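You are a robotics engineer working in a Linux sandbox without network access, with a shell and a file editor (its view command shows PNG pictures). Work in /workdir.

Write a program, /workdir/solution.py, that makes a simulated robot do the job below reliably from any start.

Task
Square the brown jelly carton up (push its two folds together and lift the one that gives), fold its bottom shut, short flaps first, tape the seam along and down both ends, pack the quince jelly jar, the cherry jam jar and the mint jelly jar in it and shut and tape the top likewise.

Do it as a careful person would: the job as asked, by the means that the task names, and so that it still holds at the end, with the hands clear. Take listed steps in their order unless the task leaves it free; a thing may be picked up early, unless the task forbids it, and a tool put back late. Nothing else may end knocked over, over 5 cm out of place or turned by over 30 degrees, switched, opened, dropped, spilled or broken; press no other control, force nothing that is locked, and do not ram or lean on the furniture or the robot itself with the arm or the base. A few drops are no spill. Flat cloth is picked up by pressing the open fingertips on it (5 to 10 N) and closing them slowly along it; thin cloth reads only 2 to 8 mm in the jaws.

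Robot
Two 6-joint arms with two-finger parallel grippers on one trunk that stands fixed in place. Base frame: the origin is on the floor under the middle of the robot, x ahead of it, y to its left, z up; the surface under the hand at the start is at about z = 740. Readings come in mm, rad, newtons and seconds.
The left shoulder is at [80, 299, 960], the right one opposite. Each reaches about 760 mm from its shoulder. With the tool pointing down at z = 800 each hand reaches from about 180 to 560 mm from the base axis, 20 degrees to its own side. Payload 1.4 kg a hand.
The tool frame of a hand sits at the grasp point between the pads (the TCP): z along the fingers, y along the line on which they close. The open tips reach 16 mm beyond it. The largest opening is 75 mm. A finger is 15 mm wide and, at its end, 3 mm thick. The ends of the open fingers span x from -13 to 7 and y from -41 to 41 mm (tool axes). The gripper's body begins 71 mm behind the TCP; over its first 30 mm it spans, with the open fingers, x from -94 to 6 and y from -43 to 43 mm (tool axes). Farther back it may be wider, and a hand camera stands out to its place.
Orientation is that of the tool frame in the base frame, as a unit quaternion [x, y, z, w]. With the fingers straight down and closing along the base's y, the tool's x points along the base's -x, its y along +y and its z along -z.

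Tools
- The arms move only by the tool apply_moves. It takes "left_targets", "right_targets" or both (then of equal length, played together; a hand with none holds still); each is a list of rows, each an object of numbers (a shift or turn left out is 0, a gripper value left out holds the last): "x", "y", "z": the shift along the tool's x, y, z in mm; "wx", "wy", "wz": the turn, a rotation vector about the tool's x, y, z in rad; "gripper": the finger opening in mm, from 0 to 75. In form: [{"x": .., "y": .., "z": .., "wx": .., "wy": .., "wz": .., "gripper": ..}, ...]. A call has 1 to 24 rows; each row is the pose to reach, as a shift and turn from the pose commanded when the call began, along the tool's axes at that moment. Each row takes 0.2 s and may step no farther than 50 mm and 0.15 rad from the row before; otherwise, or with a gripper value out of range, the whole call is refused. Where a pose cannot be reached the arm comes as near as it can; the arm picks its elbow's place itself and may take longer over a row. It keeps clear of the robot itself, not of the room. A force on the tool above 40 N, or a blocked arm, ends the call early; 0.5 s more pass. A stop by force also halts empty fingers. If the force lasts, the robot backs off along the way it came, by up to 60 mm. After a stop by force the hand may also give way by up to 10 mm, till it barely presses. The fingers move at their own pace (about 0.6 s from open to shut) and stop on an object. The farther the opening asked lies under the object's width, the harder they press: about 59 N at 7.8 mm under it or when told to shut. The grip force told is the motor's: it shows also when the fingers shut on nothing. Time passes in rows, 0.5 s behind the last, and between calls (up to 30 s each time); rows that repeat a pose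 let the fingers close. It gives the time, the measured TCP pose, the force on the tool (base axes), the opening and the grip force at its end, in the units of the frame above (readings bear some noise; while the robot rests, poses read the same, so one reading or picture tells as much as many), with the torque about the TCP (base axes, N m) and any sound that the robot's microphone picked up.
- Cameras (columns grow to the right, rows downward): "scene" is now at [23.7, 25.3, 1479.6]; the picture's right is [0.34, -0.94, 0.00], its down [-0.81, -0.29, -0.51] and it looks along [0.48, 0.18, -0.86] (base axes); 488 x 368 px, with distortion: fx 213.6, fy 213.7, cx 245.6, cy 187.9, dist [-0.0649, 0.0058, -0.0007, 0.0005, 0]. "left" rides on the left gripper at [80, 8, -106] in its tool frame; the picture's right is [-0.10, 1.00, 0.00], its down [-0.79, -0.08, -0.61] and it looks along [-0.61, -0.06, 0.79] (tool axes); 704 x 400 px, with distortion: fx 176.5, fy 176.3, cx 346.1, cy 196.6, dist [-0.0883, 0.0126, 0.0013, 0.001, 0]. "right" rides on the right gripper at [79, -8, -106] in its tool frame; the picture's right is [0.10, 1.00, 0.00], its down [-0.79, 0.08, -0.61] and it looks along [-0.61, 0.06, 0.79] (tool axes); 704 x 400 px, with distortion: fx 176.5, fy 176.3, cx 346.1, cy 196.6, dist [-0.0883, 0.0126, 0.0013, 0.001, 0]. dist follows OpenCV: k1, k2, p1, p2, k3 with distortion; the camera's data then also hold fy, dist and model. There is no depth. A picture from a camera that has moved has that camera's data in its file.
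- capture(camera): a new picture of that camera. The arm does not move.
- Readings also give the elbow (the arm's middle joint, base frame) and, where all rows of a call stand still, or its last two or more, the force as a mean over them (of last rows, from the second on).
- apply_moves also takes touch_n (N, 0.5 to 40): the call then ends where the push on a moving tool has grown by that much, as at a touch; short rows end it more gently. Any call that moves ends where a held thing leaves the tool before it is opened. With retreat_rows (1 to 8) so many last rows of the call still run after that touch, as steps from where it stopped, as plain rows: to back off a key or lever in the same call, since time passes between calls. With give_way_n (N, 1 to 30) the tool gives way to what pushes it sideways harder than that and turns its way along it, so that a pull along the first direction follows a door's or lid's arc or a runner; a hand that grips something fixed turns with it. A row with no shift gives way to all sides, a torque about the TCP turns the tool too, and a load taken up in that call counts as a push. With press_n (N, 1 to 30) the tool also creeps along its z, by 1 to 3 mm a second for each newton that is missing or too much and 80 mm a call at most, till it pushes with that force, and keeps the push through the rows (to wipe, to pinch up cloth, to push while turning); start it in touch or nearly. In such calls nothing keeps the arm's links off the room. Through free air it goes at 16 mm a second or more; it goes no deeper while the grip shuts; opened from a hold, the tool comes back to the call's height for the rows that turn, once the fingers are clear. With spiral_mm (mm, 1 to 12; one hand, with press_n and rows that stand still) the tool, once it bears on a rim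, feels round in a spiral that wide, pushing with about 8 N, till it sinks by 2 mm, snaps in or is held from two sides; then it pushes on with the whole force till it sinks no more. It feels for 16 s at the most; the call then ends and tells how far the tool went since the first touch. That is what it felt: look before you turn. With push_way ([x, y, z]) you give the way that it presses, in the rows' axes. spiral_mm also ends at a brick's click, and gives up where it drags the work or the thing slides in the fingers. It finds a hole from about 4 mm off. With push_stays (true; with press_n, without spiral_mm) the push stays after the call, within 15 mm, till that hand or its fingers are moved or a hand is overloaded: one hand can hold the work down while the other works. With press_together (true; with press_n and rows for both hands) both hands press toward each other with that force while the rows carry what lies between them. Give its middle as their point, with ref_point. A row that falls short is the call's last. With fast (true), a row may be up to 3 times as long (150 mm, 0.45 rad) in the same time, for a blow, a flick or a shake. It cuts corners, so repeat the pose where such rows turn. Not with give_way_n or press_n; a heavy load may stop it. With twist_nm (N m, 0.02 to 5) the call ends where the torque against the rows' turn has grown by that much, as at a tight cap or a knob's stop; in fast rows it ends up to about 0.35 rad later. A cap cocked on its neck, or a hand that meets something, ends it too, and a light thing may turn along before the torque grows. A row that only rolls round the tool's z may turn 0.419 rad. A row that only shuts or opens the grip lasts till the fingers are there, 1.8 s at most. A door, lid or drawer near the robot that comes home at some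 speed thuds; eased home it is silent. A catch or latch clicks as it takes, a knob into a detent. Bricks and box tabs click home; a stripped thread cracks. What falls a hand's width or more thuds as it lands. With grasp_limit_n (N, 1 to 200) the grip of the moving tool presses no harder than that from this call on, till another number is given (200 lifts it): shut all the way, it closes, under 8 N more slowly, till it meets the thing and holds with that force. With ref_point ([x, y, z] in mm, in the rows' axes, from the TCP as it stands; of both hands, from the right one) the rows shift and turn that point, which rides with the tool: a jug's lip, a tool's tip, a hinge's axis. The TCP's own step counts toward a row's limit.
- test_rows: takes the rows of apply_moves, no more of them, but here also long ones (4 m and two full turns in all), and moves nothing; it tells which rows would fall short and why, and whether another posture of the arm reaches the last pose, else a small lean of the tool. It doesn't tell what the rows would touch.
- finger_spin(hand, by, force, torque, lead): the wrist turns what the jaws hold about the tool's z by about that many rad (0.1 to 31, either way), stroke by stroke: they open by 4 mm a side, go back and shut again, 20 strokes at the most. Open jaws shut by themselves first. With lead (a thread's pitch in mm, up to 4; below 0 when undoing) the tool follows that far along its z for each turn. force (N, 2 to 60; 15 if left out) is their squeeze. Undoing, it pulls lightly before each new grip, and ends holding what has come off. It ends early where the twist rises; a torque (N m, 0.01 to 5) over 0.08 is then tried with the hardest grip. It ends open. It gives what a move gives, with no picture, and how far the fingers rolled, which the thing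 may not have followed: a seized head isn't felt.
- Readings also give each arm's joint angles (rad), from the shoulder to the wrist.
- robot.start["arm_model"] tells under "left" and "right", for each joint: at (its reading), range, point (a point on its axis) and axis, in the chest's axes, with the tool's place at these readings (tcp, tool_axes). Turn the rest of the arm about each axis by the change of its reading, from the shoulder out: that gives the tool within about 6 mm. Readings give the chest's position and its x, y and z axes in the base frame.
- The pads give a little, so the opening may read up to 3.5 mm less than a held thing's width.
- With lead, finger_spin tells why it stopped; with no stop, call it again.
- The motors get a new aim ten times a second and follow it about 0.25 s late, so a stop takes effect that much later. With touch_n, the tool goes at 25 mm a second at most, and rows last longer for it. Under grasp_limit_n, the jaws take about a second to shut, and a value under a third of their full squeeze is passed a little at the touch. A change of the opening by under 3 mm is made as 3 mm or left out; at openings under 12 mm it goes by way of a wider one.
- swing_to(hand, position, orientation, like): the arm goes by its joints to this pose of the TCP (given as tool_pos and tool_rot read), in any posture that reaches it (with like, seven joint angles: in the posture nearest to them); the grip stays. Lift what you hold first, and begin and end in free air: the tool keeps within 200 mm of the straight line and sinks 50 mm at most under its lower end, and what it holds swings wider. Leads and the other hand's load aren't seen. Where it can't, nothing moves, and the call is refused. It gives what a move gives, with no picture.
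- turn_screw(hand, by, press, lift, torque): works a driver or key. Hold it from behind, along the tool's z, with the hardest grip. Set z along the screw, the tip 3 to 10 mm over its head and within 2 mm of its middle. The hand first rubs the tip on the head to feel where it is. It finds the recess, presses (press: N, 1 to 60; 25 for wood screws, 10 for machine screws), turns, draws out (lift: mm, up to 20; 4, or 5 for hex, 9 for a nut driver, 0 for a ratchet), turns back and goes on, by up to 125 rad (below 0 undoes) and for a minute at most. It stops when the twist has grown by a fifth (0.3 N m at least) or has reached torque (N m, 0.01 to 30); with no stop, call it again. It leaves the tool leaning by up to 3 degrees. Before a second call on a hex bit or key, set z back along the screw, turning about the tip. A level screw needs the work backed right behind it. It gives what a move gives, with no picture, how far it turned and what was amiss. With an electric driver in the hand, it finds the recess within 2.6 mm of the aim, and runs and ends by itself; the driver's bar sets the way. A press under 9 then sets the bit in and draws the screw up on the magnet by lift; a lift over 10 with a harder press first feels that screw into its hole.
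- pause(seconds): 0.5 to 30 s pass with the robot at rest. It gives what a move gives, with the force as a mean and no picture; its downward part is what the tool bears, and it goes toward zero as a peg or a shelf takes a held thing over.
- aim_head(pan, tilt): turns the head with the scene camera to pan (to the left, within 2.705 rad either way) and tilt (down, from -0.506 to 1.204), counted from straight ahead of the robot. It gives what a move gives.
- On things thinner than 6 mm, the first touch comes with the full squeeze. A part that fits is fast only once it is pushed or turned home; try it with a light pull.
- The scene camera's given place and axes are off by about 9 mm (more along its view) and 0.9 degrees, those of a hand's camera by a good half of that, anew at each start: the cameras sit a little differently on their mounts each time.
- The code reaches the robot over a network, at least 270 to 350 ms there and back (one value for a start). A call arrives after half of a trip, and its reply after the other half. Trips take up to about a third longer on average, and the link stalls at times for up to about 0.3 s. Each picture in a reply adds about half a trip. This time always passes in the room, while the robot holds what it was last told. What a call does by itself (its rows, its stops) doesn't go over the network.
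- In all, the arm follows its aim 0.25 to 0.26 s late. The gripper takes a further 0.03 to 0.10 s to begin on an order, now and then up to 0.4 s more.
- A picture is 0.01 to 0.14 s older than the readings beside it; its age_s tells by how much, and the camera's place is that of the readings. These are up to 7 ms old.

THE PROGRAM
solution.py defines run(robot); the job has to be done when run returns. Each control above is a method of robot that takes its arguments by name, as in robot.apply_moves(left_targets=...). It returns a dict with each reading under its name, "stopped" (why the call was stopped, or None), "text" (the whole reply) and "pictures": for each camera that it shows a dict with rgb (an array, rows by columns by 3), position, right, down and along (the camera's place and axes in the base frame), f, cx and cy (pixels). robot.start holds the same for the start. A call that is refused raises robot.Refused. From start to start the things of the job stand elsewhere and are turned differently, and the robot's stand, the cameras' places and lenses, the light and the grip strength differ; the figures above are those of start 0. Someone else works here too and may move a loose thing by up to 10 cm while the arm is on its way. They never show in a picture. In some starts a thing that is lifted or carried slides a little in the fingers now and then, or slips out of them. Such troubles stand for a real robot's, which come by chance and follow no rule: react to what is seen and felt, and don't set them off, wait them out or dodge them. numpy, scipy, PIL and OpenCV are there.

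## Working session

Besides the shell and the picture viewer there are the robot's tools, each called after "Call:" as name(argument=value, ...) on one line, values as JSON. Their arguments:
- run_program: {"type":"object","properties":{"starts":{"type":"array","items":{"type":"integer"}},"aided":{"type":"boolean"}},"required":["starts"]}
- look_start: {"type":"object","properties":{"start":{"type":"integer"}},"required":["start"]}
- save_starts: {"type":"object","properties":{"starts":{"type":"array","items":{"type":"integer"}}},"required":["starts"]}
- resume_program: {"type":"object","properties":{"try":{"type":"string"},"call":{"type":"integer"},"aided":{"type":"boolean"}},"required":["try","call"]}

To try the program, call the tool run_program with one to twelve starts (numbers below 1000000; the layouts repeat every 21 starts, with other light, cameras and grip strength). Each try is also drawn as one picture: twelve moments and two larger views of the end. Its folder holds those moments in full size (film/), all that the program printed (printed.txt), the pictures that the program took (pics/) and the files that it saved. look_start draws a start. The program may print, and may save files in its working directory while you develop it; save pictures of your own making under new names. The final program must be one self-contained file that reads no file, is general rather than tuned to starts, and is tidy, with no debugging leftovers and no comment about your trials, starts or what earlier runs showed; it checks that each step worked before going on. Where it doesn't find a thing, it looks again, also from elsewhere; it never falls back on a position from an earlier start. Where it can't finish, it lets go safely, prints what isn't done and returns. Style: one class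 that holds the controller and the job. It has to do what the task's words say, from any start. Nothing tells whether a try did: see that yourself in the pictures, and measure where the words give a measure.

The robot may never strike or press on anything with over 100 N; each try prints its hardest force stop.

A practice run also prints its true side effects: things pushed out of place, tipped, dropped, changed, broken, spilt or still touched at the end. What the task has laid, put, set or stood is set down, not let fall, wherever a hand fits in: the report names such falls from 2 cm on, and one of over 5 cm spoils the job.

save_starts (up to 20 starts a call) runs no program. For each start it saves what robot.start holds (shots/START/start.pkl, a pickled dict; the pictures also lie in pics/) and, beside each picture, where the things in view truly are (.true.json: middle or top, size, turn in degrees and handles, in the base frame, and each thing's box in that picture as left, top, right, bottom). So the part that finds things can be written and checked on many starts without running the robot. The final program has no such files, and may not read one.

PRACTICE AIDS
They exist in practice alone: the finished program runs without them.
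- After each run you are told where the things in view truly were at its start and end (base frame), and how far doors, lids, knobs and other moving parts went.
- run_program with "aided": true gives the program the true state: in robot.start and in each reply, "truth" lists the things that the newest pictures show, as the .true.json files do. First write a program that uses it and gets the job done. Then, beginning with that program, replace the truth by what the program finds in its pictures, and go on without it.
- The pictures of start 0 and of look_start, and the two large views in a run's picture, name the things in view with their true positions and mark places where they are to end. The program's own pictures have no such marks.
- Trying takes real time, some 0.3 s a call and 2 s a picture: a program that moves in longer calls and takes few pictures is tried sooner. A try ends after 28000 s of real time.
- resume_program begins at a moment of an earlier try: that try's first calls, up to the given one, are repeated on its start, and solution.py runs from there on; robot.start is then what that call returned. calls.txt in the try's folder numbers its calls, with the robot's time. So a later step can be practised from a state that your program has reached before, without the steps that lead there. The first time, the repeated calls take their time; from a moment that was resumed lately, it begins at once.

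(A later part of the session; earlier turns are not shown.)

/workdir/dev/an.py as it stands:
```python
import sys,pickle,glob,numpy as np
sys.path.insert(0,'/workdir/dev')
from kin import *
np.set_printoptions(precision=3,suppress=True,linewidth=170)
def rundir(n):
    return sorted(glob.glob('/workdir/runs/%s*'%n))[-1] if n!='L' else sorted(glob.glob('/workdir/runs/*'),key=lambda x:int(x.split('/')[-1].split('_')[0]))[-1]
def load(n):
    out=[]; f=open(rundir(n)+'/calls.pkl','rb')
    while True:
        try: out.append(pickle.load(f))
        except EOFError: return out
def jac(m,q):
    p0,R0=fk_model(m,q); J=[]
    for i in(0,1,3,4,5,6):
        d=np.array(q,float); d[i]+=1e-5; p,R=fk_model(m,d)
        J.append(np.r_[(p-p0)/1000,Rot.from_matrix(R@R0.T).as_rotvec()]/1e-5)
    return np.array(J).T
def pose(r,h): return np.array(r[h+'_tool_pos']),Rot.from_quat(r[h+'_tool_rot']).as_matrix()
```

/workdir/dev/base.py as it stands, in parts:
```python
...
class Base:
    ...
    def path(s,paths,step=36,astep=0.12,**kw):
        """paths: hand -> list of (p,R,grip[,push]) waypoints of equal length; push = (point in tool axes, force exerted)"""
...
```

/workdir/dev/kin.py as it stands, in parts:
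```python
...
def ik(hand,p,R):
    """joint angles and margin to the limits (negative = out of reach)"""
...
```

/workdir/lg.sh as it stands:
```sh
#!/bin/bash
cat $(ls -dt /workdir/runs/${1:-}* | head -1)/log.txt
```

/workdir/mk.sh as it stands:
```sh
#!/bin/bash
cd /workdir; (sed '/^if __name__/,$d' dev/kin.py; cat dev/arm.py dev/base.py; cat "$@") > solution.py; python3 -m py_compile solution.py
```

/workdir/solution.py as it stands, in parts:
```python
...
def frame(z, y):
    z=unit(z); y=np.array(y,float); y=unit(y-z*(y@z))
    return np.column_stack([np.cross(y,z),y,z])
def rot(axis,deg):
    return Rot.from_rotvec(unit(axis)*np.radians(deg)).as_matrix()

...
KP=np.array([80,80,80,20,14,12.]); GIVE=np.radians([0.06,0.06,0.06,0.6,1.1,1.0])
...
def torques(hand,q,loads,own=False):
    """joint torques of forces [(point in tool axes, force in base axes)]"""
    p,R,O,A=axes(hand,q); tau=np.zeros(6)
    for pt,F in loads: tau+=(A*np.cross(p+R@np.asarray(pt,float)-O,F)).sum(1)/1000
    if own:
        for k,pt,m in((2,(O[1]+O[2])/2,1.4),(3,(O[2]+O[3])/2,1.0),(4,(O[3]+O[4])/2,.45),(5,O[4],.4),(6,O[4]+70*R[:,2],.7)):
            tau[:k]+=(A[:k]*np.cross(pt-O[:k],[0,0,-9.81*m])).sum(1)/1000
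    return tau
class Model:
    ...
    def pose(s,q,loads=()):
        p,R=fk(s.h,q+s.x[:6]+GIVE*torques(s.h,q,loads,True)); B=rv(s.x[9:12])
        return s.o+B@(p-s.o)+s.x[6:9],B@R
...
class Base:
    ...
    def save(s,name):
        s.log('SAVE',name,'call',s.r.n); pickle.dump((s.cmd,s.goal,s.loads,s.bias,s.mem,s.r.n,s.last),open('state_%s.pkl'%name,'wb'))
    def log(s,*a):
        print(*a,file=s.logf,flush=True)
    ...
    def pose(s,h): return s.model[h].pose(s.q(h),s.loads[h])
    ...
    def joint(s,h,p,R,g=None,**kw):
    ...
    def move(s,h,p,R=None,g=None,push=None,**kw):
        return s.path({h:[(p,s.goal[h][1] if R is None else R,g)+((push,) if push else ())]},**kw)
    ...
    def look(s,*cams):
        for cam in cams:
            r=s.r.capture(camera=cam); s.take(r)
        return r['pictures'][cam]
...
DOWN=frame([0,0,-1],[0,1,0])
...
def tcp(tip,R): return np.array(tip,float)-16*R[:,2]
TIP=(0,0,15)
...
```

View /workdir/tmp/m.png

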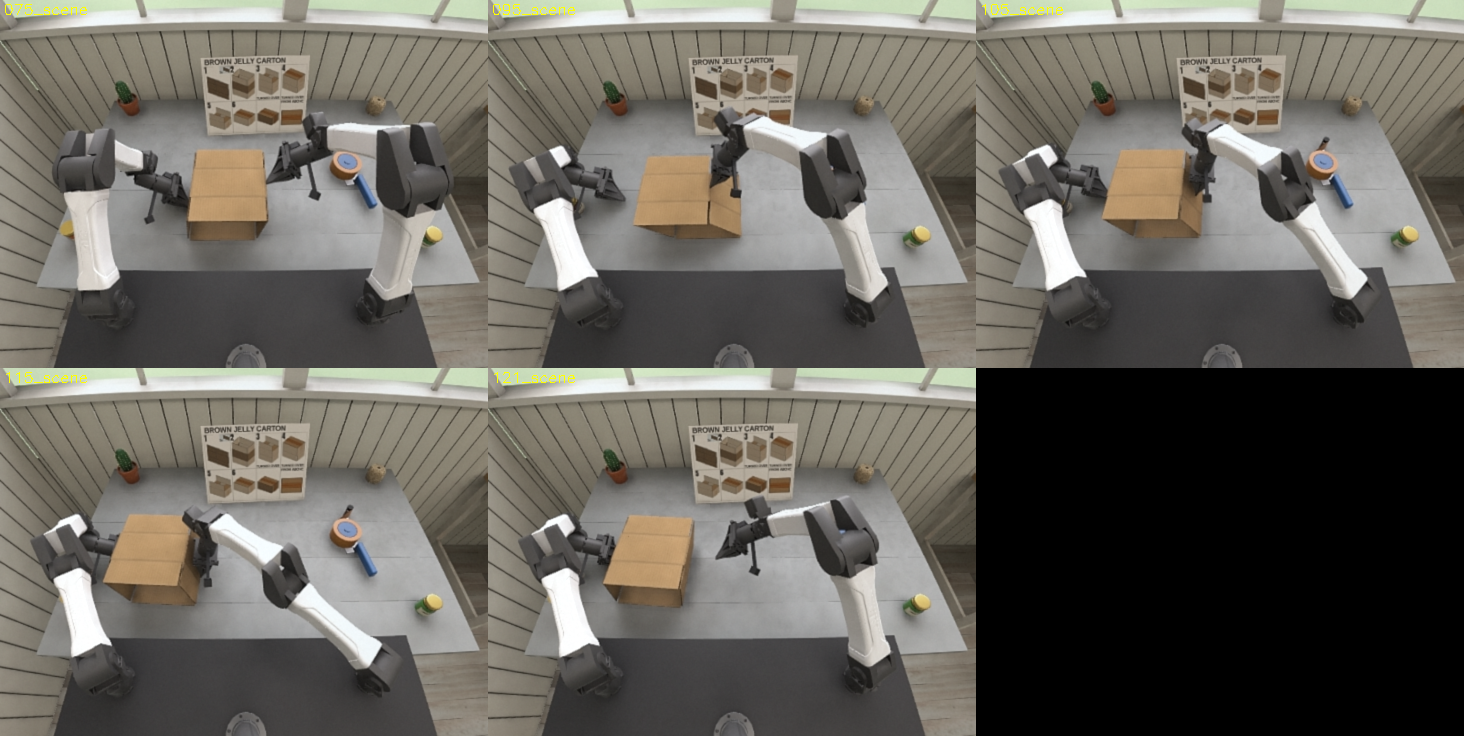

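```bash
cd /workdir && cat > dev/s1.py <<'E'
import sys; sys.path.insert(0,'/workdir/dev')
from an import *
UP=np.array([0,0,1.])
def gun_tool(roller,d,theta,tau,gx=-70,gz=-4):
    t=np.radians(theta); X=-UP*np.cos(t)-d*np.sin(t); Y=-d*np.cos(t)+UP*np.sin(t); Z=np.cross(X,Y); a=np.radians(tau)
    p=roller+(gx-141.5)*X+33*Y+gz*Z; z=-Z*np.cos(a)+X*np.sin(a)
    return p,np.column_stack([np.cross(Y,z),Y,z])
def stroke(c,psi,top):
    d=np.array([np.cos(np.radians(psi)),np.sin(np.radians(psi)),0]); o=np.r_[c,top]
    return d,[(o-150*d-55*UP,-12),(o-125*d+15*UP,-5),(o+12*UP,15),(o+125*d+12*UP,55),(o+125*d-55*UP,58),(o+150*d-55*UP,20)]
if __name__=='__main__':
  res=[]
  for tau in(30,40,50):
    for psi in range(120,271,15):
      best=[]
      for x in range(300,561,20):
        for y in range(-300,201,25):
            m=9;xm=999
            for top in(920,844):
                d,S=stroke([x,y],psi,top)
                for r,th in S:
                    p,R=gun_tool(r,d,th,tau); q,mm=ik('right',p,R); m=min(m,mm); xm=min(xm,p[0])
                    if m<0: break
            best.append((round(float(m),2),x,y,int(xm)))
      best.sort(reverse=True); print(tau,psi,best[:2],sum(b[0]>0.1 for b in best), max([b for b in best if b[0]>0.1] or [(0,0)],key=lambda b:b[1]))
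E
python3 dev/s1.py
```

```text
30 120 [(-0.01, 360, -300, 476), (-0.01, 320, -275, 411)] 0 (0, 0)
30 135 [(-0.0, 320, -300, 447), (-0.01, 420, -275, 547)] 0 (0, 0)
30 150 [(-0.0, 400, -175, 597), (-0.01, 320, -150, 517)] 0 (0, 0)
30 165 [(-0.0, 360, -125, 579), (-0.0, 300, -100, 471)] 0 (0, 0)
30 180 [(-0.02, 300, -25, 476), (-0.06, 300, -75, 526)] 0 (0, 0)
30 195 [(-0.5, 300, -100, 517), (-0.51, 300, -75, 517)] 0 (0, 0)
30 210 [(-0.81, 300, -175, 493), (-0.84, 300, -150, 493)] 0 (0, 0)
30 225 [(-0.94, 300, -200, 457), (-0.96, 300, -225, 457)] 0 (0, 0)
30 240 [(-1.0, 300, -200, 409), (-1.02, 300, -225, 409)] 0 (0, 0)
30 255 [(-1.05, 300, -200, 354), (-1.07, 320, -225, 374)] 0 (0, 0)
30 270 [(-1.08, 300, -175, 296), (-1.1, 340, -200, 336)] 0 (0, 0)
40 120 [(-0.01, 360, -275, 476), (-0.02, 340, -275, 431)] 0 (0, 0)
40 135 [(-0.0, 360, -225, 487), (-0.0, 360, -275, 522)] 0 (0, 0)
40 150 [(-0.0, 340, -200, 537), (-0.0, 320, -200, 474)] 0 (0, 0)
40 165 [(-0.02, 340, -75, 511), (-0.03, 320, -75, 491)] 0 (0, 0)
40 180 [(-0.18, 300, 0, 526), (-0.19, 300, -25, 526)] 0 (0, 0)
40 195 [(-0.61, 300, -150, 517), (-0.62, 300, -125, 517)] 0 (0, 0)
40 210 [(-0.82, 300, -250, 493), (-0.83, 300, -225, 493)] 0 (0, 0)
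40 225 [(-0.89, 300, -250, 457), (-0.91, 300, -275, 457)] 0 (0, 0)
40 240 [(-0.93, 300, -225, 409), (-0.94, 300, -250, 409)] 0 (0, 0)
40 255 [(-0.97, 300, -200, 354), (-0.97, 300, -225, 354)] 0 (0, 0)
40 270 [(-0.98, 300, -175, 296), (-0.99, 320, -200, 316)] 0 (0, 0)
50 120 [(-0.01, 380, -275, 496), (-0.01, 300, -275, 391)] 0 (0, 0)
50 135 [(-0.01, 380, -200, 542), (-0.01, 320, -175, 482)] 0 (0, 0)
50 150 [(-0.0, 300, -150, 454), (-0.0, 300, -175, 497)] 0 (0, 0)
50 165 [(-0.02, 300, -50, 519), (-0.05, 300, -75, 519)] 0 (0, 0)
50 180 [(-0.37, 300, -75, 526), (-0.38, 300, -50, 526)] 0 (0, 0)
50 195 [(-0.71, 300, -175, 517), (-0.71, 300, -200, 517)] 0 (0, 0)
50 210 [(-0.86, 300, -250, 493), (-0.86, 300, -275, 493)] 0 (0, 0)
50 225 [(-0.85, 300, -300, 457), (-0.86, 300, -275, 457)] 0 (0, 0)
50 240 [(-0.86, 300, -250, 409), (-0.87, 300, -275, 409)] 0 (0, 0)
50 255 [(-0.88, 300, -225, 354), (-0.89, 320, -250, 374)] 0 (0, 0)
50 270 [(-0.9, 300, -200, 296), (-0.92, 320, -225, 316)] 0 (0, 0)
```

```bash
cd /workdir && cat > dev/s2.py <<'E'
from s1 import *
import itertools
def ev(c,psi,tau,flip=False,show=False,hand='right',gx=-70):
    m=9
    for top in(920,844):
        d,S=stroke(c,psi,top)
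        for r,th in S:
            p,R=gun_tool(r,d,th,tau,gx)
            if flip: R=R*[-1,-1,1]
            q,mm=ik(hand,p,R); m=min(m,mm)
            if show: print(top,th,p.round(),q.round(2),round(mm,2))
            elif m<-0.3: return -1
    return m
if __name__=='__main__':
 for hand in('right','left'):
  for flip in(False,True):
   for tau in((0,25,45,60) if not flip else (0,25,45)):
    out=[]
    for psi in range(0,360,15):
      best=max((round(float(ev([x,y],psi,tau,flip,hand=hand)),2),x,y) for x in range(320,561,40) for y in range(-300,301,50))
      if best[0]>-0.15: out.append((psi,best))
    print(hand,flip,tau,out)
E
cd dev; time python3 s2.py
```

```text
right False 0 []
right False 25 []
right False 45 []
right False 60 []
right True 0 [(45, (-0.04, 440, -300)), (60, (0.18, 480, -300)), (75, (0.49, 560, -300)), (90, (0.56, 560, -250)), (105, (0.6, 560, -100)), (120, (0.73, 560, 0)), (135, (0.69, 520, 100)), (150, (0.69, 320, 200)), (165, (0.55, 320, 250)), (180, (0.03, 320, 150))]
right True 25 [(90, (0.42, 560, -300)), (105, (0.52, 560, -250)), (120, (0.52, 520, -150)), (135, (0.48, 440, -100)), (150, (0.54, 400, 0)), (165, (0.53, 320, 50))]
right True 45 [(105, (-0.05, 400, -300)), (120, (-0.03, 400, -200)), (135, (-0.01, 360, -150)), (150, (-0.04, 320, 0))]
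left False 0 []
left False 25 []
left False 45 []
left False 60 []
left True 0 [(0, (-0.02, 320, 0)), (15, (0.51, 320, -150)), (30, (0.74, 360, -250)), (45, (0.76, 480, -150)), (60, (0.68, 560, 0)), (75, (0.58, 560, 200)), (90, (0.49, 560, 300)), (105, (0.24, 560, 300)), (120, (-0.0, 560, 300))]
left True 25 [(30, (0.41, 320, -150)), (45, (0.51, 320, -100)), (60, (0.5, 480, 0)), (75, (0.54, 440, 50)), (90, (0.53, 480, 150)), (105, (0.51, 520, 300)), (120, (0.45, 440, 300)), (135, (-0.1, 320, 300))]
left True 45 [(60, (0.01, 320, 50)), (75, (-0.12, 360, 100)), (90, (-0.03, 400, 200)), (105, (-0.05, 400, 300))]
real	0m8.376s
user	0m8.457s
sys	0m0.051s
```

```bash
cd /workdir/dev; python3 - <<'E'
from s2 import *
ev([340,0],180,40,show=True); print()
ev([450,-50],120,0,True,show=True); print()
ev([450,-100],90,0,True,show=True)
E
```

```text
920 -12 [ 566.    4. 1065.] [0.28 1.12 0.24 1.66 0.69 2.01] -0.54
920 -5 [ 516.    4. 1143.] [0.31 0.94 0.24 1.69 0.73 2.05] -0.36
920 15 [ 317.    4. 1145.] [ 0.56 -0.14  1.75  0.81  0.97  2.24] -0.18
920 55 [  61.    4. 1080.] [ 1.95 -0.71  2.5   0.4   2.45  2.57] -0.51
920 58 [  53.    4. 1005.] [ 2.01 -0.62  2.78  0.03  2.53  2.56] -0.5
920 20 [ 149.    4. 1075.] [ 1.16 -0.69  2.4   0.51  1.47  2.62] -0.56
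844 -12 [566.   4. 989.] [0.28 1.24 0.24 1.53 0.69 2.01] -0.25
844 -5 [ 516.    4. 1067.] [0.31 0.92 0.51 1.43 0.73 2.05] 0.01
844 15 [ 317.    4. 1069.] [ 0.56 -0.15  2.06  0.5   0.97  2.24] -0.18
844 55 [  61.    4. 1004.] [ 1.95 -0.65  2.79  0.05  2.45  2.57] -0.51
844 58 [ 53.   4. 929.] [ 2.01 -0.24  3.   -0.56  2.53  2.56] -0.5
844 20 [149.   4. 999.] [ 1.16 -0.67  2.7   0.19  1.47  2.62] -0.56

920 -12 [ 567. -244. 1065.] [-0.1   0.19  2.08 -0.7   0.95  0.21] 0.84
920 -5 [ 542. -201. 1143.] [ 0.04 -0.01  1.97 -0.39  1.09  0.09] 1.05
920 15 [ 442.  -28. 1145.] [ 0.71 -0.15  2.09 -0.37  1.75 -0.26] 0.96
920 55 [ 314.  194. 1080.] [ 1.37  0.48  1.69 -0.6   2.41 -0.96] 0.69
920 58 [ 310.  200. 1005.] [ 1.38  0.64  1.78 -0.85  2.43 -1.01] 0.68
920 20 [ 358.  118. 1075.] [ 1.17  0.2   2.03 -0.66  2.22 -0.35] 0.88
844 -12 [ 567. -244.  989.] [-0.1   0.36  2.22 -1.01  0.95  0.21] 0.53
844 -5 [ 542. -201. 1067.] [ 0.04  0.08  2.2  -0.7   1.09  0.09] 0.83
844 15 [ 442.  -28. 1069.] [ 0.71 -0.05  2.33 -0.7   1.75 -0.26] 0.73
844 55 [ 314.  194. 1004.] [ 1.37  0.61  1.82 -0.86  2.41 -0.96] 0.68
844 58 [310. 200. 929.] [ 1.38  0.83  1.82 -1.07  2.43 -1.01] 0.46
844 20 [358. 118. 999.] [ 1.17  0.36  2.17 -0.96  2.22 -0.35] 0.58

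920 -12 [ 454. -326. 1065.] [-0.15 -0.37  2.58 -0.64  1.42  0.21] 0.47
920 -5 [ 454. -276. 1143.] [ 0.09 -0.46  2.31 -0.28  1.66  0.09] 0.74
920 15 [ 454.  -77. 1145.] [ 0.8  -0.06  2.02 -0.38  2.37 -0.26] 0.74
920 55 [ 454.  179. 1080.] [ 1.15  0.97  0.86 -0.26  2.73 -0.96] 0.38
920 58 [ 454.  187. 1005.] [ 1.16  1.07  0.97 -0.47  2.73 -1.01] 0.38
920 20 [ 454.   91. 1075.] [ 1.06  0.52  1.59 -0.53  2.63 -0.35] 0.48
844 -12 [ 454. -326.  989.] [-0.15 -0.11  2.78 -1.09  1.42  0.21] 0.28
844 -5 [ 454. -276. 1067.] [ 0.09 -0.39  2.58 -0.62  1.66  0.09] 0.48
844 15 [ 454.  -77. 1069.] [ 0.8   0.03  2.25 -0.7   2.37 -0.26] 0.74
844 55 [ 454.  179. 1004.] [ 1.15  1.03  1.05 -0.51  2.73 -0.96] 0.38
844 58 [454. 187. 929.] [ 1.16  1.21  1.02 -0.65  2.73 -1.01] 0.38
844 20 [454.  91. 999.] [ 1.06  0.64  1.72 -0.79  2.63 -0.35] 0.48
```

```bash
cd /workdir && cat >> dev/tr.py <<'E'
ROLLER=np.array([141.5,-50.5,0]); GUN_COM=np.array([10,-3,0.])
def gun_grip(tau,flip,gx,gz=-5):
    a=np.radians(tau); z=np.array([np.sin(a),0,-np.cos(a)]); R=frame(z,[0,-1 if flip else 1,0])
    return np.array([gx,-17.5,gz]),R
def gun_axes(d,theta):
    t=np.radians(theta); X=-UP*np.cos(t)-d*np.sin(t); Y=-d*np.cos(t)+UP*np.sin(t)
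    return np.column_stack([X,Y,np.cross(X,Y)])
def gun_wp(c,roller,G,F=None):
    pg,Rg=c.mem['grip']; w=(roller+G@(pg-ROLLER),G@Rg,None)
    return w if F is None else w+((Rg.T@(ROLLER-pg),F),)
def gun_now(c,h='left'):
    """roller, axes, force on the roller"""
    pg,Rg=c.mem['grip']; q=c.q(h); pt=Rg.T@(ROLLER-pg)
    tau=KP*(q-ik(h,*c.cmd[h])[0])-torques(h,q,c.loads[h])
    J=np.array([torques(h,q,[(pt,e)]) for e in np.eye(3)]).T; W=1/np.array([.4,.5,.5,.2,.08,.08])
    F=np.linalg.lstsq(J*W[:,None],tau*W,rcond=None)[0]
    p,R=c.model[h].pose(q,c.loads[h]+[(pt,F)]); G=R@Rg.T
    T=c.truth.get('blue tape gun')
    c.log('  ROLLER',(p+R@pt).round(),'X',G[:,0].round(2),'F',F.round(1),'g',c.last[h+'_grip_width'],'ctr',(p-G@pg).round(),T and T['centre'],T and ('h',(p+G@([-93,-17.5,0]-pg)).round(),T['handles'][0]))
    return p+R@pt,G,F
def take_gun(c,h,g,G,grip):
    p,R=g+G@grip[0],G@grip[1]
    c.joint(h,p+[0,0,100],R,60); c.move(h,p); c.grip(h,0,grasp_limit_n=200)
    c.mem['grip']=grip; c.loads[h]=[(grip[1].T@(GUN_COM-grip[0]),np.array([0,0,-4.5]))]
    c.move(h,p+[0,0,40],step=15); c.move(h,p+[0,0,110])
def put_gun(c,h,g,G):
    grip=c.mem['grip']; p,R=g+G@grip[0],G@grip[1]
    c.joint(h,p+[0,0,100],R); c.move(h,p+[0,0,15]); c.loads[h]=[]; c.move(h,p,step=8); c.grip(h,60); c.move(h,p+[0,0,110])
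def true_gun(c):
    T=c.truth['blue tape gun']; c.log('  GUN',T); return np.array(T['centre'],float),rot(UP,T['yaw'])
def dirn(psi): return np.array([np.cos(np.radians(psi)),np.sin(np.radians(psi)),0])
E
cat > dev/e9.py <<'E'
def run(robot):
    c=Base(robot,6,('008','ready'))
    c.path({'left':[(c.goal['left'][0]+[0,120,150],c.goal['left'][1],0)],'right':[(c.goal['right'][0]+[0,-20,150],c.goal['right'][1],75)]})
    take_gun(c,'right',np.array([539,-406,769.]),rot(UP,10),gun_grip(0,False,-75))
    put_gun(c,'right',np.array([370,20,782.]),rot(UP,90))
    c.joint('right',[400,-350,950],DOWN,0); c.look('scene'); g,G=true_gun(c)
    take_gun(c,'left',g,G,gun_grip(15,True,-50)); c.look('left'); gun_now(c)
    d=dirn(75); r=np.array([400,-130,765.]); G=gun_axes(d,20)
    c.joint('left',*gun_wp(c,r+[30,100,170],G)[:2]); c.path({'left':[gun_wp(c,r+30*UP,G)]}); c.look('scene'); gun_now(c)
    R=frame([0.2,.6,-.75],[-0.3,1,0]); t=np.array([505,-175,753.])
    c.joint('right',tcp(t+60*UP,R),R); c.move('right',tcp(t,R),push=(TIP,-12*UP)); c.look('right')
    c.save('hover')
    for s,F in((0,2),(25,2),(50,6),(75,10),(100,10),(125,5)):
        c.path({'left':[gun_wp(c,r+s*d,G,-F*UP)]},step=10); gun_now(c); c.look('right')
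    c.look('scene')
    c.save('rolled')
    c.path({'left':[gun_wp(c,r+150*d+20*UP,G,0*UP)]},step=10); gun_now(c); c.look('right')
    for th in(0,-20,-40,-55,-70):
        c.path({'left':[gun_wp(c,r+(160-th/2)*d+(20-th/3)*UP,gun_axes(d,th),0*UP)]},step=10); gun_now(c); c.look('right')
    c.look('scene')
E
./mk.sh dev/tr.py dev/e9.py; python3 - <<'E'
exec(open('/workdir/solution.py').read())
np.set_printoptions(precision=2,suppress=True)
class c: mem={'grip':gun_grip(15,True,-50)}
d=dirn(75); r=np.array([400,-130,765.])
for rr,th in((r+[30,100,170],20),(r,20),(r+125*d,20),(r+195*d+43*UP,-70)):
    w=gun_wp(c,rr,gun_axes(d,th)); print(w[0],ik('left',*w[:2]))
R=frame([0.2,.6,-.75],[-0.3,1,0]); print(R[:,0],ik('right',tcp([505,-175,753.],R),R))
g=gun_grip(15,True,-50); G=rot(UP,90); print(ik('left',np.array([370,20,782.])+G@g[0],G@g[1]))
E
```

```text
[ 443.76    2.02 1126.24] (array([ 0.75, -0.02,  1.82,  0.03,  1.96,  0.46]), np.float64(1.1505448437752608))
[413.76 -97.98 956.24] (array([ 0.99,  0.39,  2.04, -0.55,  2.19,  0.54]), np.float64(0.9214970599019852))
[446.11  22.76 956.24] (array([ 0.7 ,  0.17,  2.36, -0.69,  1.91,  0.45]), np.float64(0.698897251514532))
[ 405.8  -127.66  842.49] (array([ 1.2 ,  1.12,  1.52, -0.83,  2.75, -1.02]), np.float64(0.3598626773936058))
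[-0.86 -0.26 -0.44] (array([ 0.06,  0.87,  1.58,  0.4 ,  0.93, -0.27]), np.float64(0.893283788950294))
(array([ 0.9 ,  1.5 ,  0.24,  1.61,  1.73, -0.65]), np.float64(-0.09623322877830333))
```

```bash
cd /workdir && sed -i 's/370,20,782\./325,85,782./; s/(20-th\/3)\*UP/max(20,-th)*UP/' dev/e9.py && ./mk.sh dev/tr.py dev/e9.py; python3 - <<'E'
exec(open('/workdir/solution.py').read())
np.set_printoptions(precision=2,suppress=True)
g=gun_grip(15,True,-50); G=rot(UP,90)
for z in(0,110): print(ik('left',np.array([325,85,782.+z])+G@g[0],G@g[1]))
g=gun_grip(0,False,-75)
for z in(0,110): print(ik('right',np.array([325,85,782.+z])+G@g[0],G@g[1]))
E
```

```text
(array([ 0.89,  0.97,  1.29,  1.09,  1.73, -0.66]), np.float64(0.4503608500812919))
(array([ 0.89,  0.83,  1.1 ,  1.42,  1.73, -0.66]), np.float64(0.11718662462764584))
(array([ 0.9 ,  0.89,  1.36,  0.89,  1.57, -0.67]), np.float64(0.6509003264617719))
(array([ 0.9 ,  0.76,  1.15,  1.23,  1.57, -0.67]), np.float64(0.3012918493356891))
```

Call:
resume_program(try="008_start6", call=39, aided=true)

```text
start 6: the program ran to its end; ended at 146 s after 51 calls; force stops 0; side effects: porch tape gun is still touched; picture: runs/014_start6/film.png
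truly, at the start (base frame, mm): quince jelly jar middle [517.0, 249.0, 776.0], turned 7.0 degrees; brown jelly carton inside top [435.0, 36.0, 818.0], turned -104.0 degrees; cherry jam jar middle [635.0, -6.0, 776.0], turned -33.0 degrees; mint jelly jar middle [336.0, -267.0, 776.0], turned -78.0 degrees; brown jelly carton back bottom flap middle [356.0, -99.0, 751.0], turned to 0.0 degrees (shut 90.0, open 0.0); brown jelly carton left bottom flap middle [404.0, 80.0, 748.0], turned to 0.0 degrees (shut 90.0, open 0.0); brown jelly carton back wall middle [442.0, -121.0, 751.0], turned to 178.0 degrees (shut 90.0, open 0.0); brown jelly carton front bottom flap middle [392.0, 46.0, 742.0], turned to 0.0 degrees (shut 90.0, open 0.0); brown jelly carton left wall middle [487.0, 59.0, 748.0], turned to 2.0 degrees (shut 90.0, open 0.0); brown jelly carton back top flap middle [528.0, -142.0, 751.0], turned to 0.0 degrees (shut 90.0, open 0.0); brown jelly carton left top flap middle [569.0, 38.0, 748.0], turned to 0.0 degrees (shut 90.0, open 0.0); blue tape gun middle [539.0, -406.0, 769.0], turned 10.0 degrees
truly, at the end (base frame, mm): quince jelly jar middle [300.0, 559.0, 776.0], turned 7.0 degrees; brown jelly carton inside top [362.0, 70.0, 818.0], turned -90.0 degrees; cherry jam jar middle [397.0, 558.0, 776.0], turned 8.0 degrees; mint jelly jar middle [273.0, -598.0, 776.0], turned -79.0 degrees; blue tape gun middle [419.0, -79.0, 836.0], turned 72.0 degrees; brown jelly carton right top flap middle [492.0, -114.0, 744.0], turned to 0.0 degrees (shut 90.0, open 0.0); brown jelly carton right wall middle [407.0, -115.0, 744.0], turned to 2.0 degrees (shut 90.0, open 0.0); brown jelly carton back top flap middle [496.0, -79.0, 751.0], turned to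 0.4 degrees (shut 90.0, open 0.0); brown jelly carton back wall middle [407.0, -79.0, 751.0], turned to 178.0 degrees (shut 90.0, open 0.0); brown jelly carton right bottom flap middle [323.0, -115.0, 744.0], turned to 0.0 degrees (shut 90.0, open 0.0); brown jelly carton back bottom flap middle [318.0, -80.0, 751.0], turned to 0.0 degrees (shut 90.0, open 0.0); brown jelly carton front top flap middle [495.0, 71.0, 742.0], turned to 0.1 degrees (shut 90.0, open 0.0); brown jelly carton left wall middle [406.0, 106.0, 748.0], turned to 2.0 degrees (shut 90.0, open 0.0); brown jelly carton left top flap middle [491.0, 106.0, 748.0], turned to -0.0 degrees (shut 90.0, open 0.0); brown jelly carton left bottom flap middle [321.0, 105.0, 748.0], turned to 0.3 degrees (shut 90.0, open 0.0); carton leaflet middle [861.0, -48.0, 873.0], turned -87.0 degrees
truly, parts that move: brown jelly carton back bottom flap turns from 90 (shut) to 0 (open) degrees: 0 at the start, 0 to 0 on the way, 0 at the end; brown jelly carton left bottom flap turns from 90 (shut) to 0 (open) degrees: 0 at the start, 0 to 0.4 on the way, 0.3 at the end; brown jelly carton back wall turns from 90 (shut) to 0 (open) degrees: 178 at the start, 178 to 178 on the way, 178 at the end; brown jelly carton front bottom flap turns from 90 (shut) to 0 (open) degrees: 0 at the start, 0 to 0.1 on the way, 0 at the end; brown jelly carton left wall turns from 90 (shut) to 0 (open) degrees: 2 at the start, 2 to 2 on the way, 2 at the end; brown jelly carton back top flap turns from 90 (shut) to 0 (open) degrees: 0 at the start, 0 to 0.4 on the way, 0.4 at the end; brown jelly carton left top flap turns from 90 (shut) to 0 (open) degrees: 0 at the start, 0 to 0 on the way, -0 at the end; brown jelly carton right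 wall turns from 90 (shut) to 0 (open) degrees: 2 at the start, 2 to 2 on the way, 2 at the end
```

```bash
cd /workdir; ./lg.sh | cut -c1-190; ./v.py L 4 0.7 '*'
```

```text
#40 l [407 323 901] err [ 0  0 -3] [0 0 0] F [-3 -2  0] [ 0 -1 -1] g 0.0
#40 r [ 410 -241  906] err [ 0  1 -2] [1 1 0] F [ 3 -1 -1] [ 0  2 -1] g 74.9
#41 r [ 468 -436  864] err [-1 -1  0] [0 0 0] F [-4  2 -2] [0 0 0] g 59.8
#42 r [ 468 -436  764] err [-1 -1  2] [0 0 0] F [0 1 1] [0 0 1] g 59.8
#43 r [ 468 -436  764] err [-2 -1  0] [0 0 0] F [-1  1  0] [0 0 0] g 21.7
#44 r [ 468 -436  804] err [-3 -1 -3] [0 1 0] F [ 1 -1 -5] [ 0  0 -1] g 21.7
#45 r [ 468 -436  874] err [-2  1 -1] [0 1 0] F [ 2 -1 -6] [0 0 0] g 21.7
#46 r [342  10 877] err [ 2 -3  1] [-1  0  0] F [ 6  6 -4] [ 0 -1  0] g 21.7
#47 r [342  10 792] err [2 0 4] [0 0 0] F [ 2  2 -2] [0 0 2] g 21.7
#48 r [342  10 777] err [-2 -7  0] [-2  1  0] F [-3 -5  0] [ 0 -2  1] g 21.7
#49 r [342  10 777] err [ 1 -3 -1] [-1  0  0] F [1 0 0] [ 0 -1  0] g 59.8
#50 r [342  10 887] err [ 1 -3 -4] [-1  0  0] F [-2 -2 -2] [ 1 -1 -1] g 59.8
#51 r [ 400 -350  950] err [ 0 -2 -1] [0 1 0] F [-3  1 -1] [ 0  0 -1] g 0.0
  GUN {'name': 'blue tape gun', 'centre': [323.0, 79.0, 779.0], 'size': [307.0, 125.0, 58.0], 'yaw': 90.0, 'tilt': 2, 'foot_top_z': [745.0, 814.0], 'handles': [[340.0, -14.0, 783.0]]}
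#53 l [340  29 874] err [ 0  1 -1] [0 0 0] F [-6  8 -1] [0 0 0] g 60.2
#54 l [340  29 774] err [ 2 -1  4] [0 0 0] F [-1  1 -1] [-1  0  2] g 60.2
#55 l [340  29 774] err [ 1 -1  3] [0 0 0] F [ 0 -2  1] [-1  0  2] g 21.7
#56 l [340  29 814] err [ 5 -6 -6] [-1 -1  0] F [ 2 -3 -4] [ 1 -1 -2] g 21.7
#57 l [340  29 884] err [ 2 -5 -6] [-1  0  0] F [-2  5 -7] [ 1 -1 -2] g 21.7
  ROLLER [376. 215. 879.] X [ 0.    1.   -0.02] F [ 0.1 -0.6 -0.4] g 21.7 ctr [325.  74. 881.] [328.0, 77.0, 881.0] ('h', array([343., -20., 884.]), [344.0, -16.0, 885.0])
#59 l [ 444    2 1126] err [-3  2 -8] [ 2  2 -1] F [ 3 -2 -2] [-4  2 -1] g 21.7
#60 l [414 -98 986] err [-1  3 -6] [ 3  1 -1] F [ 0  0 -2] [-2  1 -1] g 21.7
  ROLLER [ 393. -115.  786.] X [-0.12 -0.28 -0.95] F [-3.4  2.2  2.1] g 21.7 ctr [ 397. -123.  936.] [402.0, -127.0, 939.0] ('h', array([ 412.,  -81., 1020.]), [413.0, -84.0, 1023.0])
#62 r [ 502 -185  825] err [ 1 -1  1] [0 0 0] F [-5 -1  0] [0 0 0] g 0.0
#63 r [ 502 -185  765] err [-22 -16 -11] [-4  6 -1] F [-2 -5 14] [-5 -6 15] g 0.0
SAVE hover call 64
#65 l [414 -98 956] err [-2  3 -4] [ 2  1 -1] F [-2  2 -1] [-3  1  2] g 21.7
  ROLLER [ 395. -120.  761.] X [-0.11 -0.29 -0.95] F [-3.2  2.   4.7] g 21.7 ctr [ 397. -125.  911.] [401.0, -127.0, 912.0] ('h', array([412., -82., 994.]), [412.0, -83.0, 995.0])
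#67 l [420 -74 956] err [ 0 -2 -4] [1 1 0] F [ 3 -5 -2] [0 0 2] g 21.7
  ROLLER [ 404. -106.  763.] X [-0.1  -0.32 -0.94] F [-0.6  0.1  2.3] g 21.7 ctr [ 406. -107.  913.] [408.0, -111.0, 913.0] ('h', array([420., -61., 995.]), [418.0, -64.0, 995.0])
#69 l [427 -50 956] err [-1 -6 -6] [ 0  1 -1] F [ 1 -3  1] [ 4 -4  5] g 21.7
  ROLLER [411. -95. 766.] X [-0.1  -0.36 -0.93] F [ 1.3 -1.9  4. ] g 21.7 ctr [413. -90. 916.] [414.0, -91.0, 913.0] ('h', array([426., -41., 996.]), [425.0, -43.0, 994.0])
#71 l [433 -26 956] err [-4 -8 -7] [-1  1 -1] F [ 2 -4  3] [ 5 -5  9] g 21.7
  ROLLER [418. -82. 771.] X [-0.09 -0.39 -0.92] F [ 2.9 -3.5  6.4] g 21.7 ctr [418. -71. 921.] [418.0, -70.0, 914.0] ('h', array([431., -20., 999.]), [429.0, -20.0, 994.0])
#73 l [440  -1 956] err [-3 -8 -7] [-2  1 -1] F [ 1 -3  1] [ 6 -6  9] g 21.7
  ROLLER [426. -60. 772.] X [-0.09 -0.4  -0.91] F [ 4.2 -4.5  4.9] g 21.7 ctr [425. -48. 922.] [425.0, -47.0, 914.0] ('h', array([ 438.,    5., 1000.]), [436.0, 4.0, 994.0])
#75 l [446  23 956] err [ 0 -4 -3] [0 0 0] F [ 1 -2 -1] [ 3 -2  5] g 21.7
  ROLLER [436. -19. 768.] X [-0.08 -0.35 -0.93] F [ 3.  -2.2  2. ] g 21.7 ctr [435. -15. 918.] [436.0, -17.0, 915.0] ('h', array([447.,  34., 998.]), [445.0, 32.0, 996.0])
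SAVE rolled call 77
#78 l [453  47 976] err [ -1   2 -10] [2 2 0] F [ 1 -1 -7] [ 0  0 -1] g 21.7
  ROLLER [431.  23. 773.] X [-0.12 -0.3  -0.95] F [-1.1  0.6 -0.2] g 21.7 ctr [436.  19. 923.] [440.0, 15.0, 925.0] ('h', array([ 452.,   63., 1006.]), [451.0, 60.0, 1008.0])
#80 l [438  -9 976] err [-3  4 -5] [2 1 0] F [ 1 -1 -4] [-3  1  0] g 21.7
  ROLLER [433.  35. 780.] X [-0.03  0.03 -1.  ] F [-3.3  0.7  1.7] g 21.7 ctr [424. -18. 920.] [429.0, -21.0, 922.0] ('h', array([ 431.,   -5., 1013.]), [432.0, -6.0, 1015.0])
#82 l [424 -60 954] err [-2  3 -4] [2 1 0] F [-1  4 -3] [-2  0 -1] g 21.7
  ROLLER [439.  42. 783.] X [ 0.07  0.36 -0.93] F [-1.3  0.2 -0. ] g 21.7 ctr [416. -53. 896.] [420.0, -54.0, 897.0] ('h', array([414., -71., 989.]), [415.0, -71.0, 991.0])
#84 l [ 413 -101  930] err [ 0  1 -2] [1 1 0] F [-3  6 -4] [-1  0 -1] g 21.7
  ROLLER [445.  47. 804.] X [ 0.16  0.63 -0.76] F [-0.5  0.1 -0.6] g 21.7 ctr [412. -79. 878.] [417.0, -74.0, 875.0] ('h', array([ 401., -125.,  961.]), [402.0, -120.0, 957.0])
#86 l [ 408 -120  903] err [ 2  0 -2] [0 1 0] F [ 0  4 -3] [ 0  0 -1] g 21.7
  ROLLER [450.  51. 818.] X [ 0.21  0.79 -0.57] F [ 0.2  0.2 -0.9] g 21.7 ctr [412. -89. 857.] [418.0, -82.0, 856.0] ('h', array([ 396., -153.,  925.]), [397.0, -145.0, 923.0])
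#88 l [ 406 -128  869] err [3 1 0] [0 1 0] F [-2  7 -1] [ 1  0 -1] g 21.7
  ROLLER [455.  59. 833.] X [ 0.25  0.9  -0.35] F [ 0.9  0.5 -1. ] g 21.7 ctr [415. -86. 835.] [418.0, -78.0, 836.0] ('h', array([ 394., -164.,  884.]), [393.0, -156.0, 884.0])
/workdir/runs/014_start6 19 (1400, 1972, 3)
```

View /workdir/tmp/m.png

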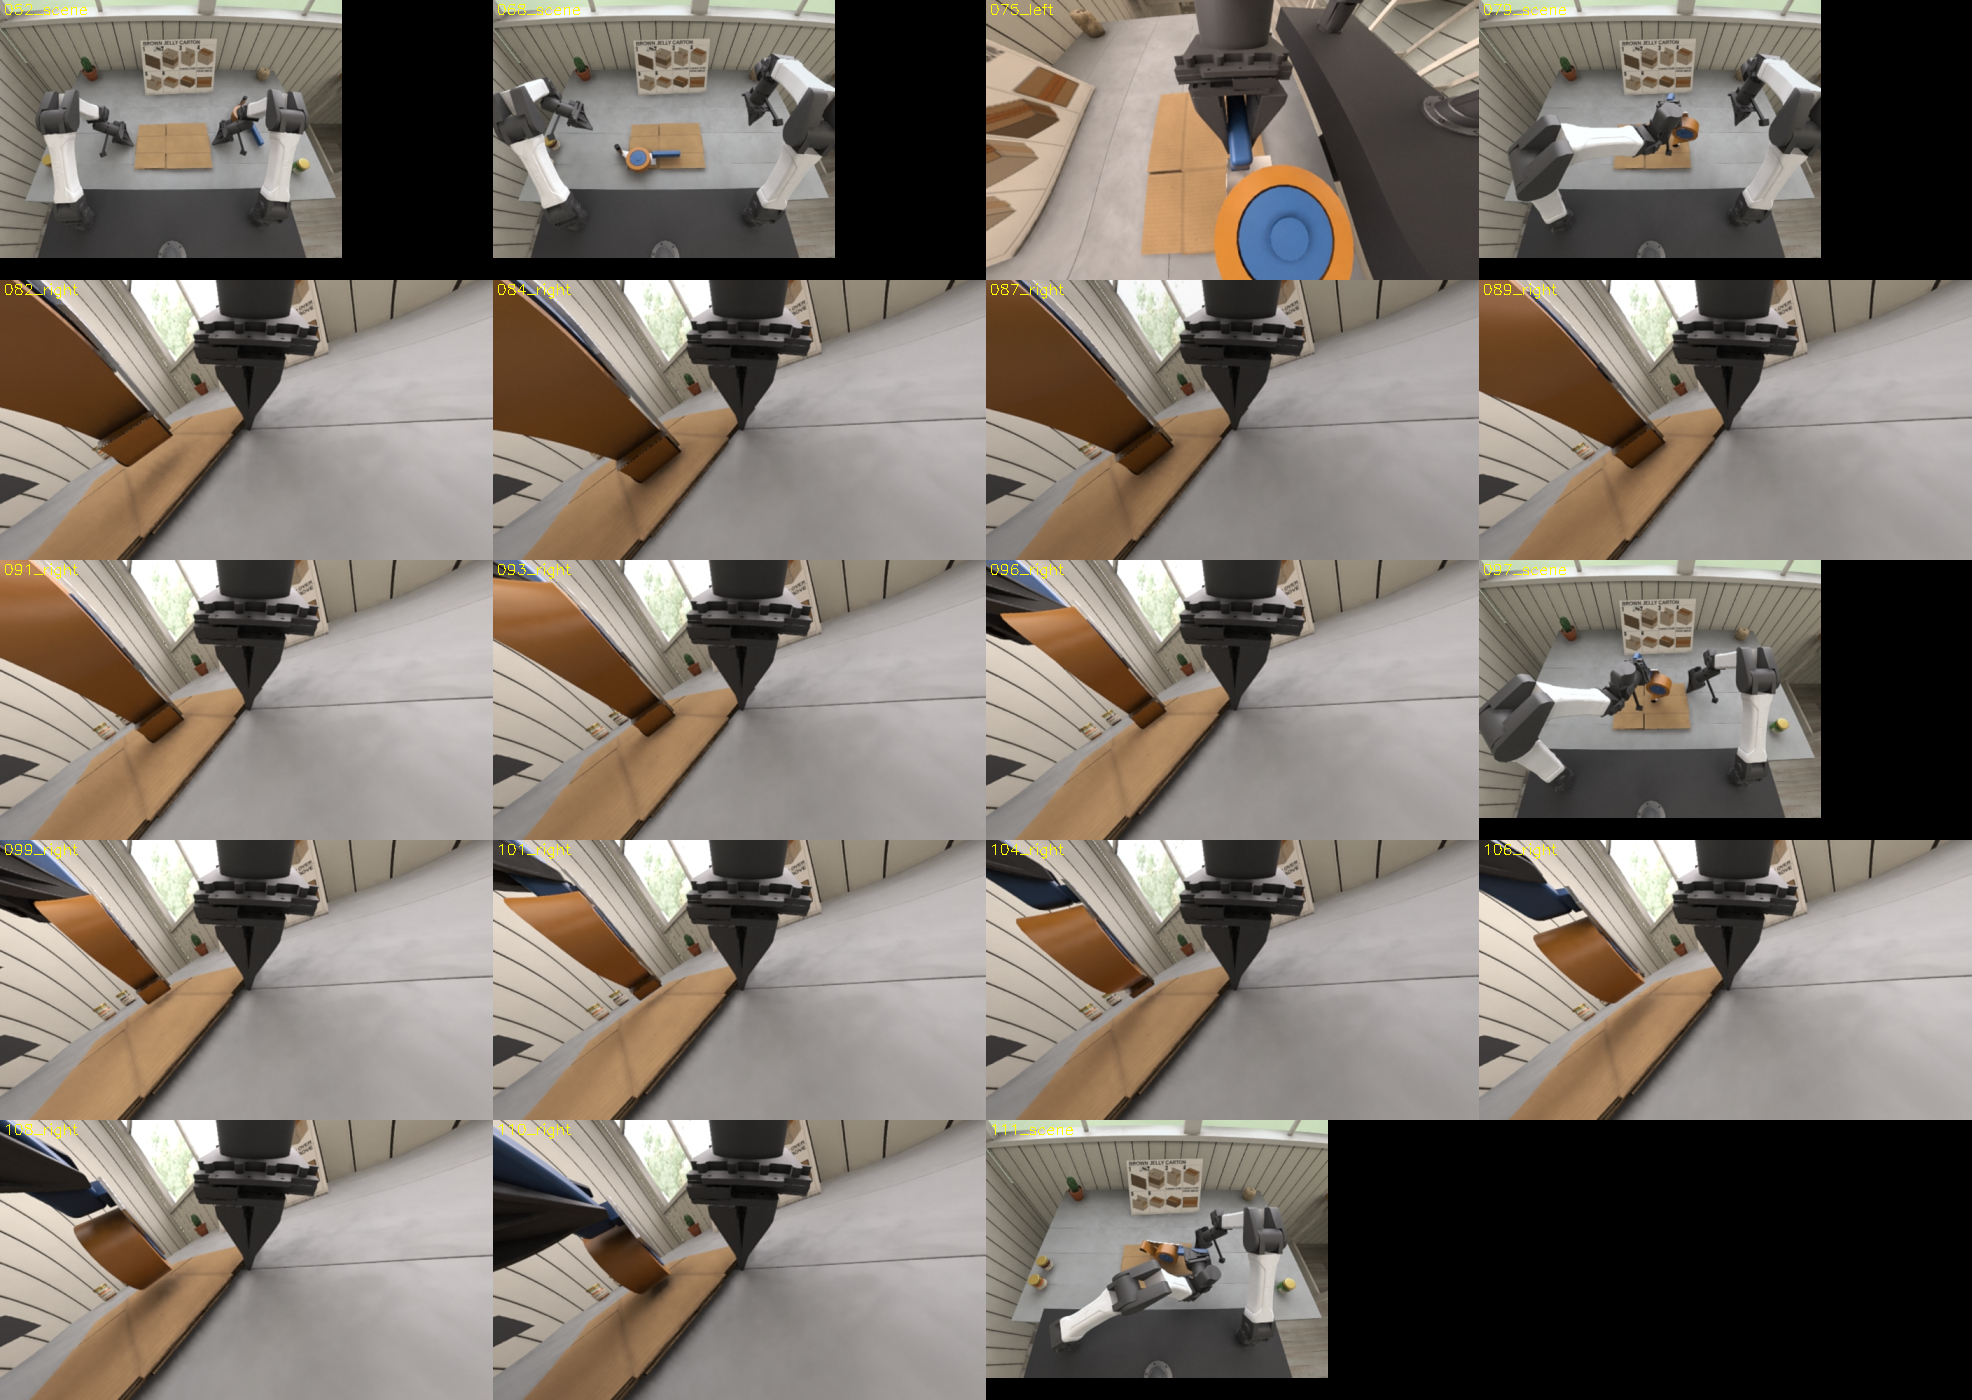

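```bash
cd /workdir && ./v.py L 3 4 082:130,140,290,300 084:130,140,290,300 087:150,140,310,300 089:150,140,310,300 091:170,140,330,300 096:170,140,330,300
```

```text
/workdir/runs/014_start6 6 (1280, 1920, 3)
```

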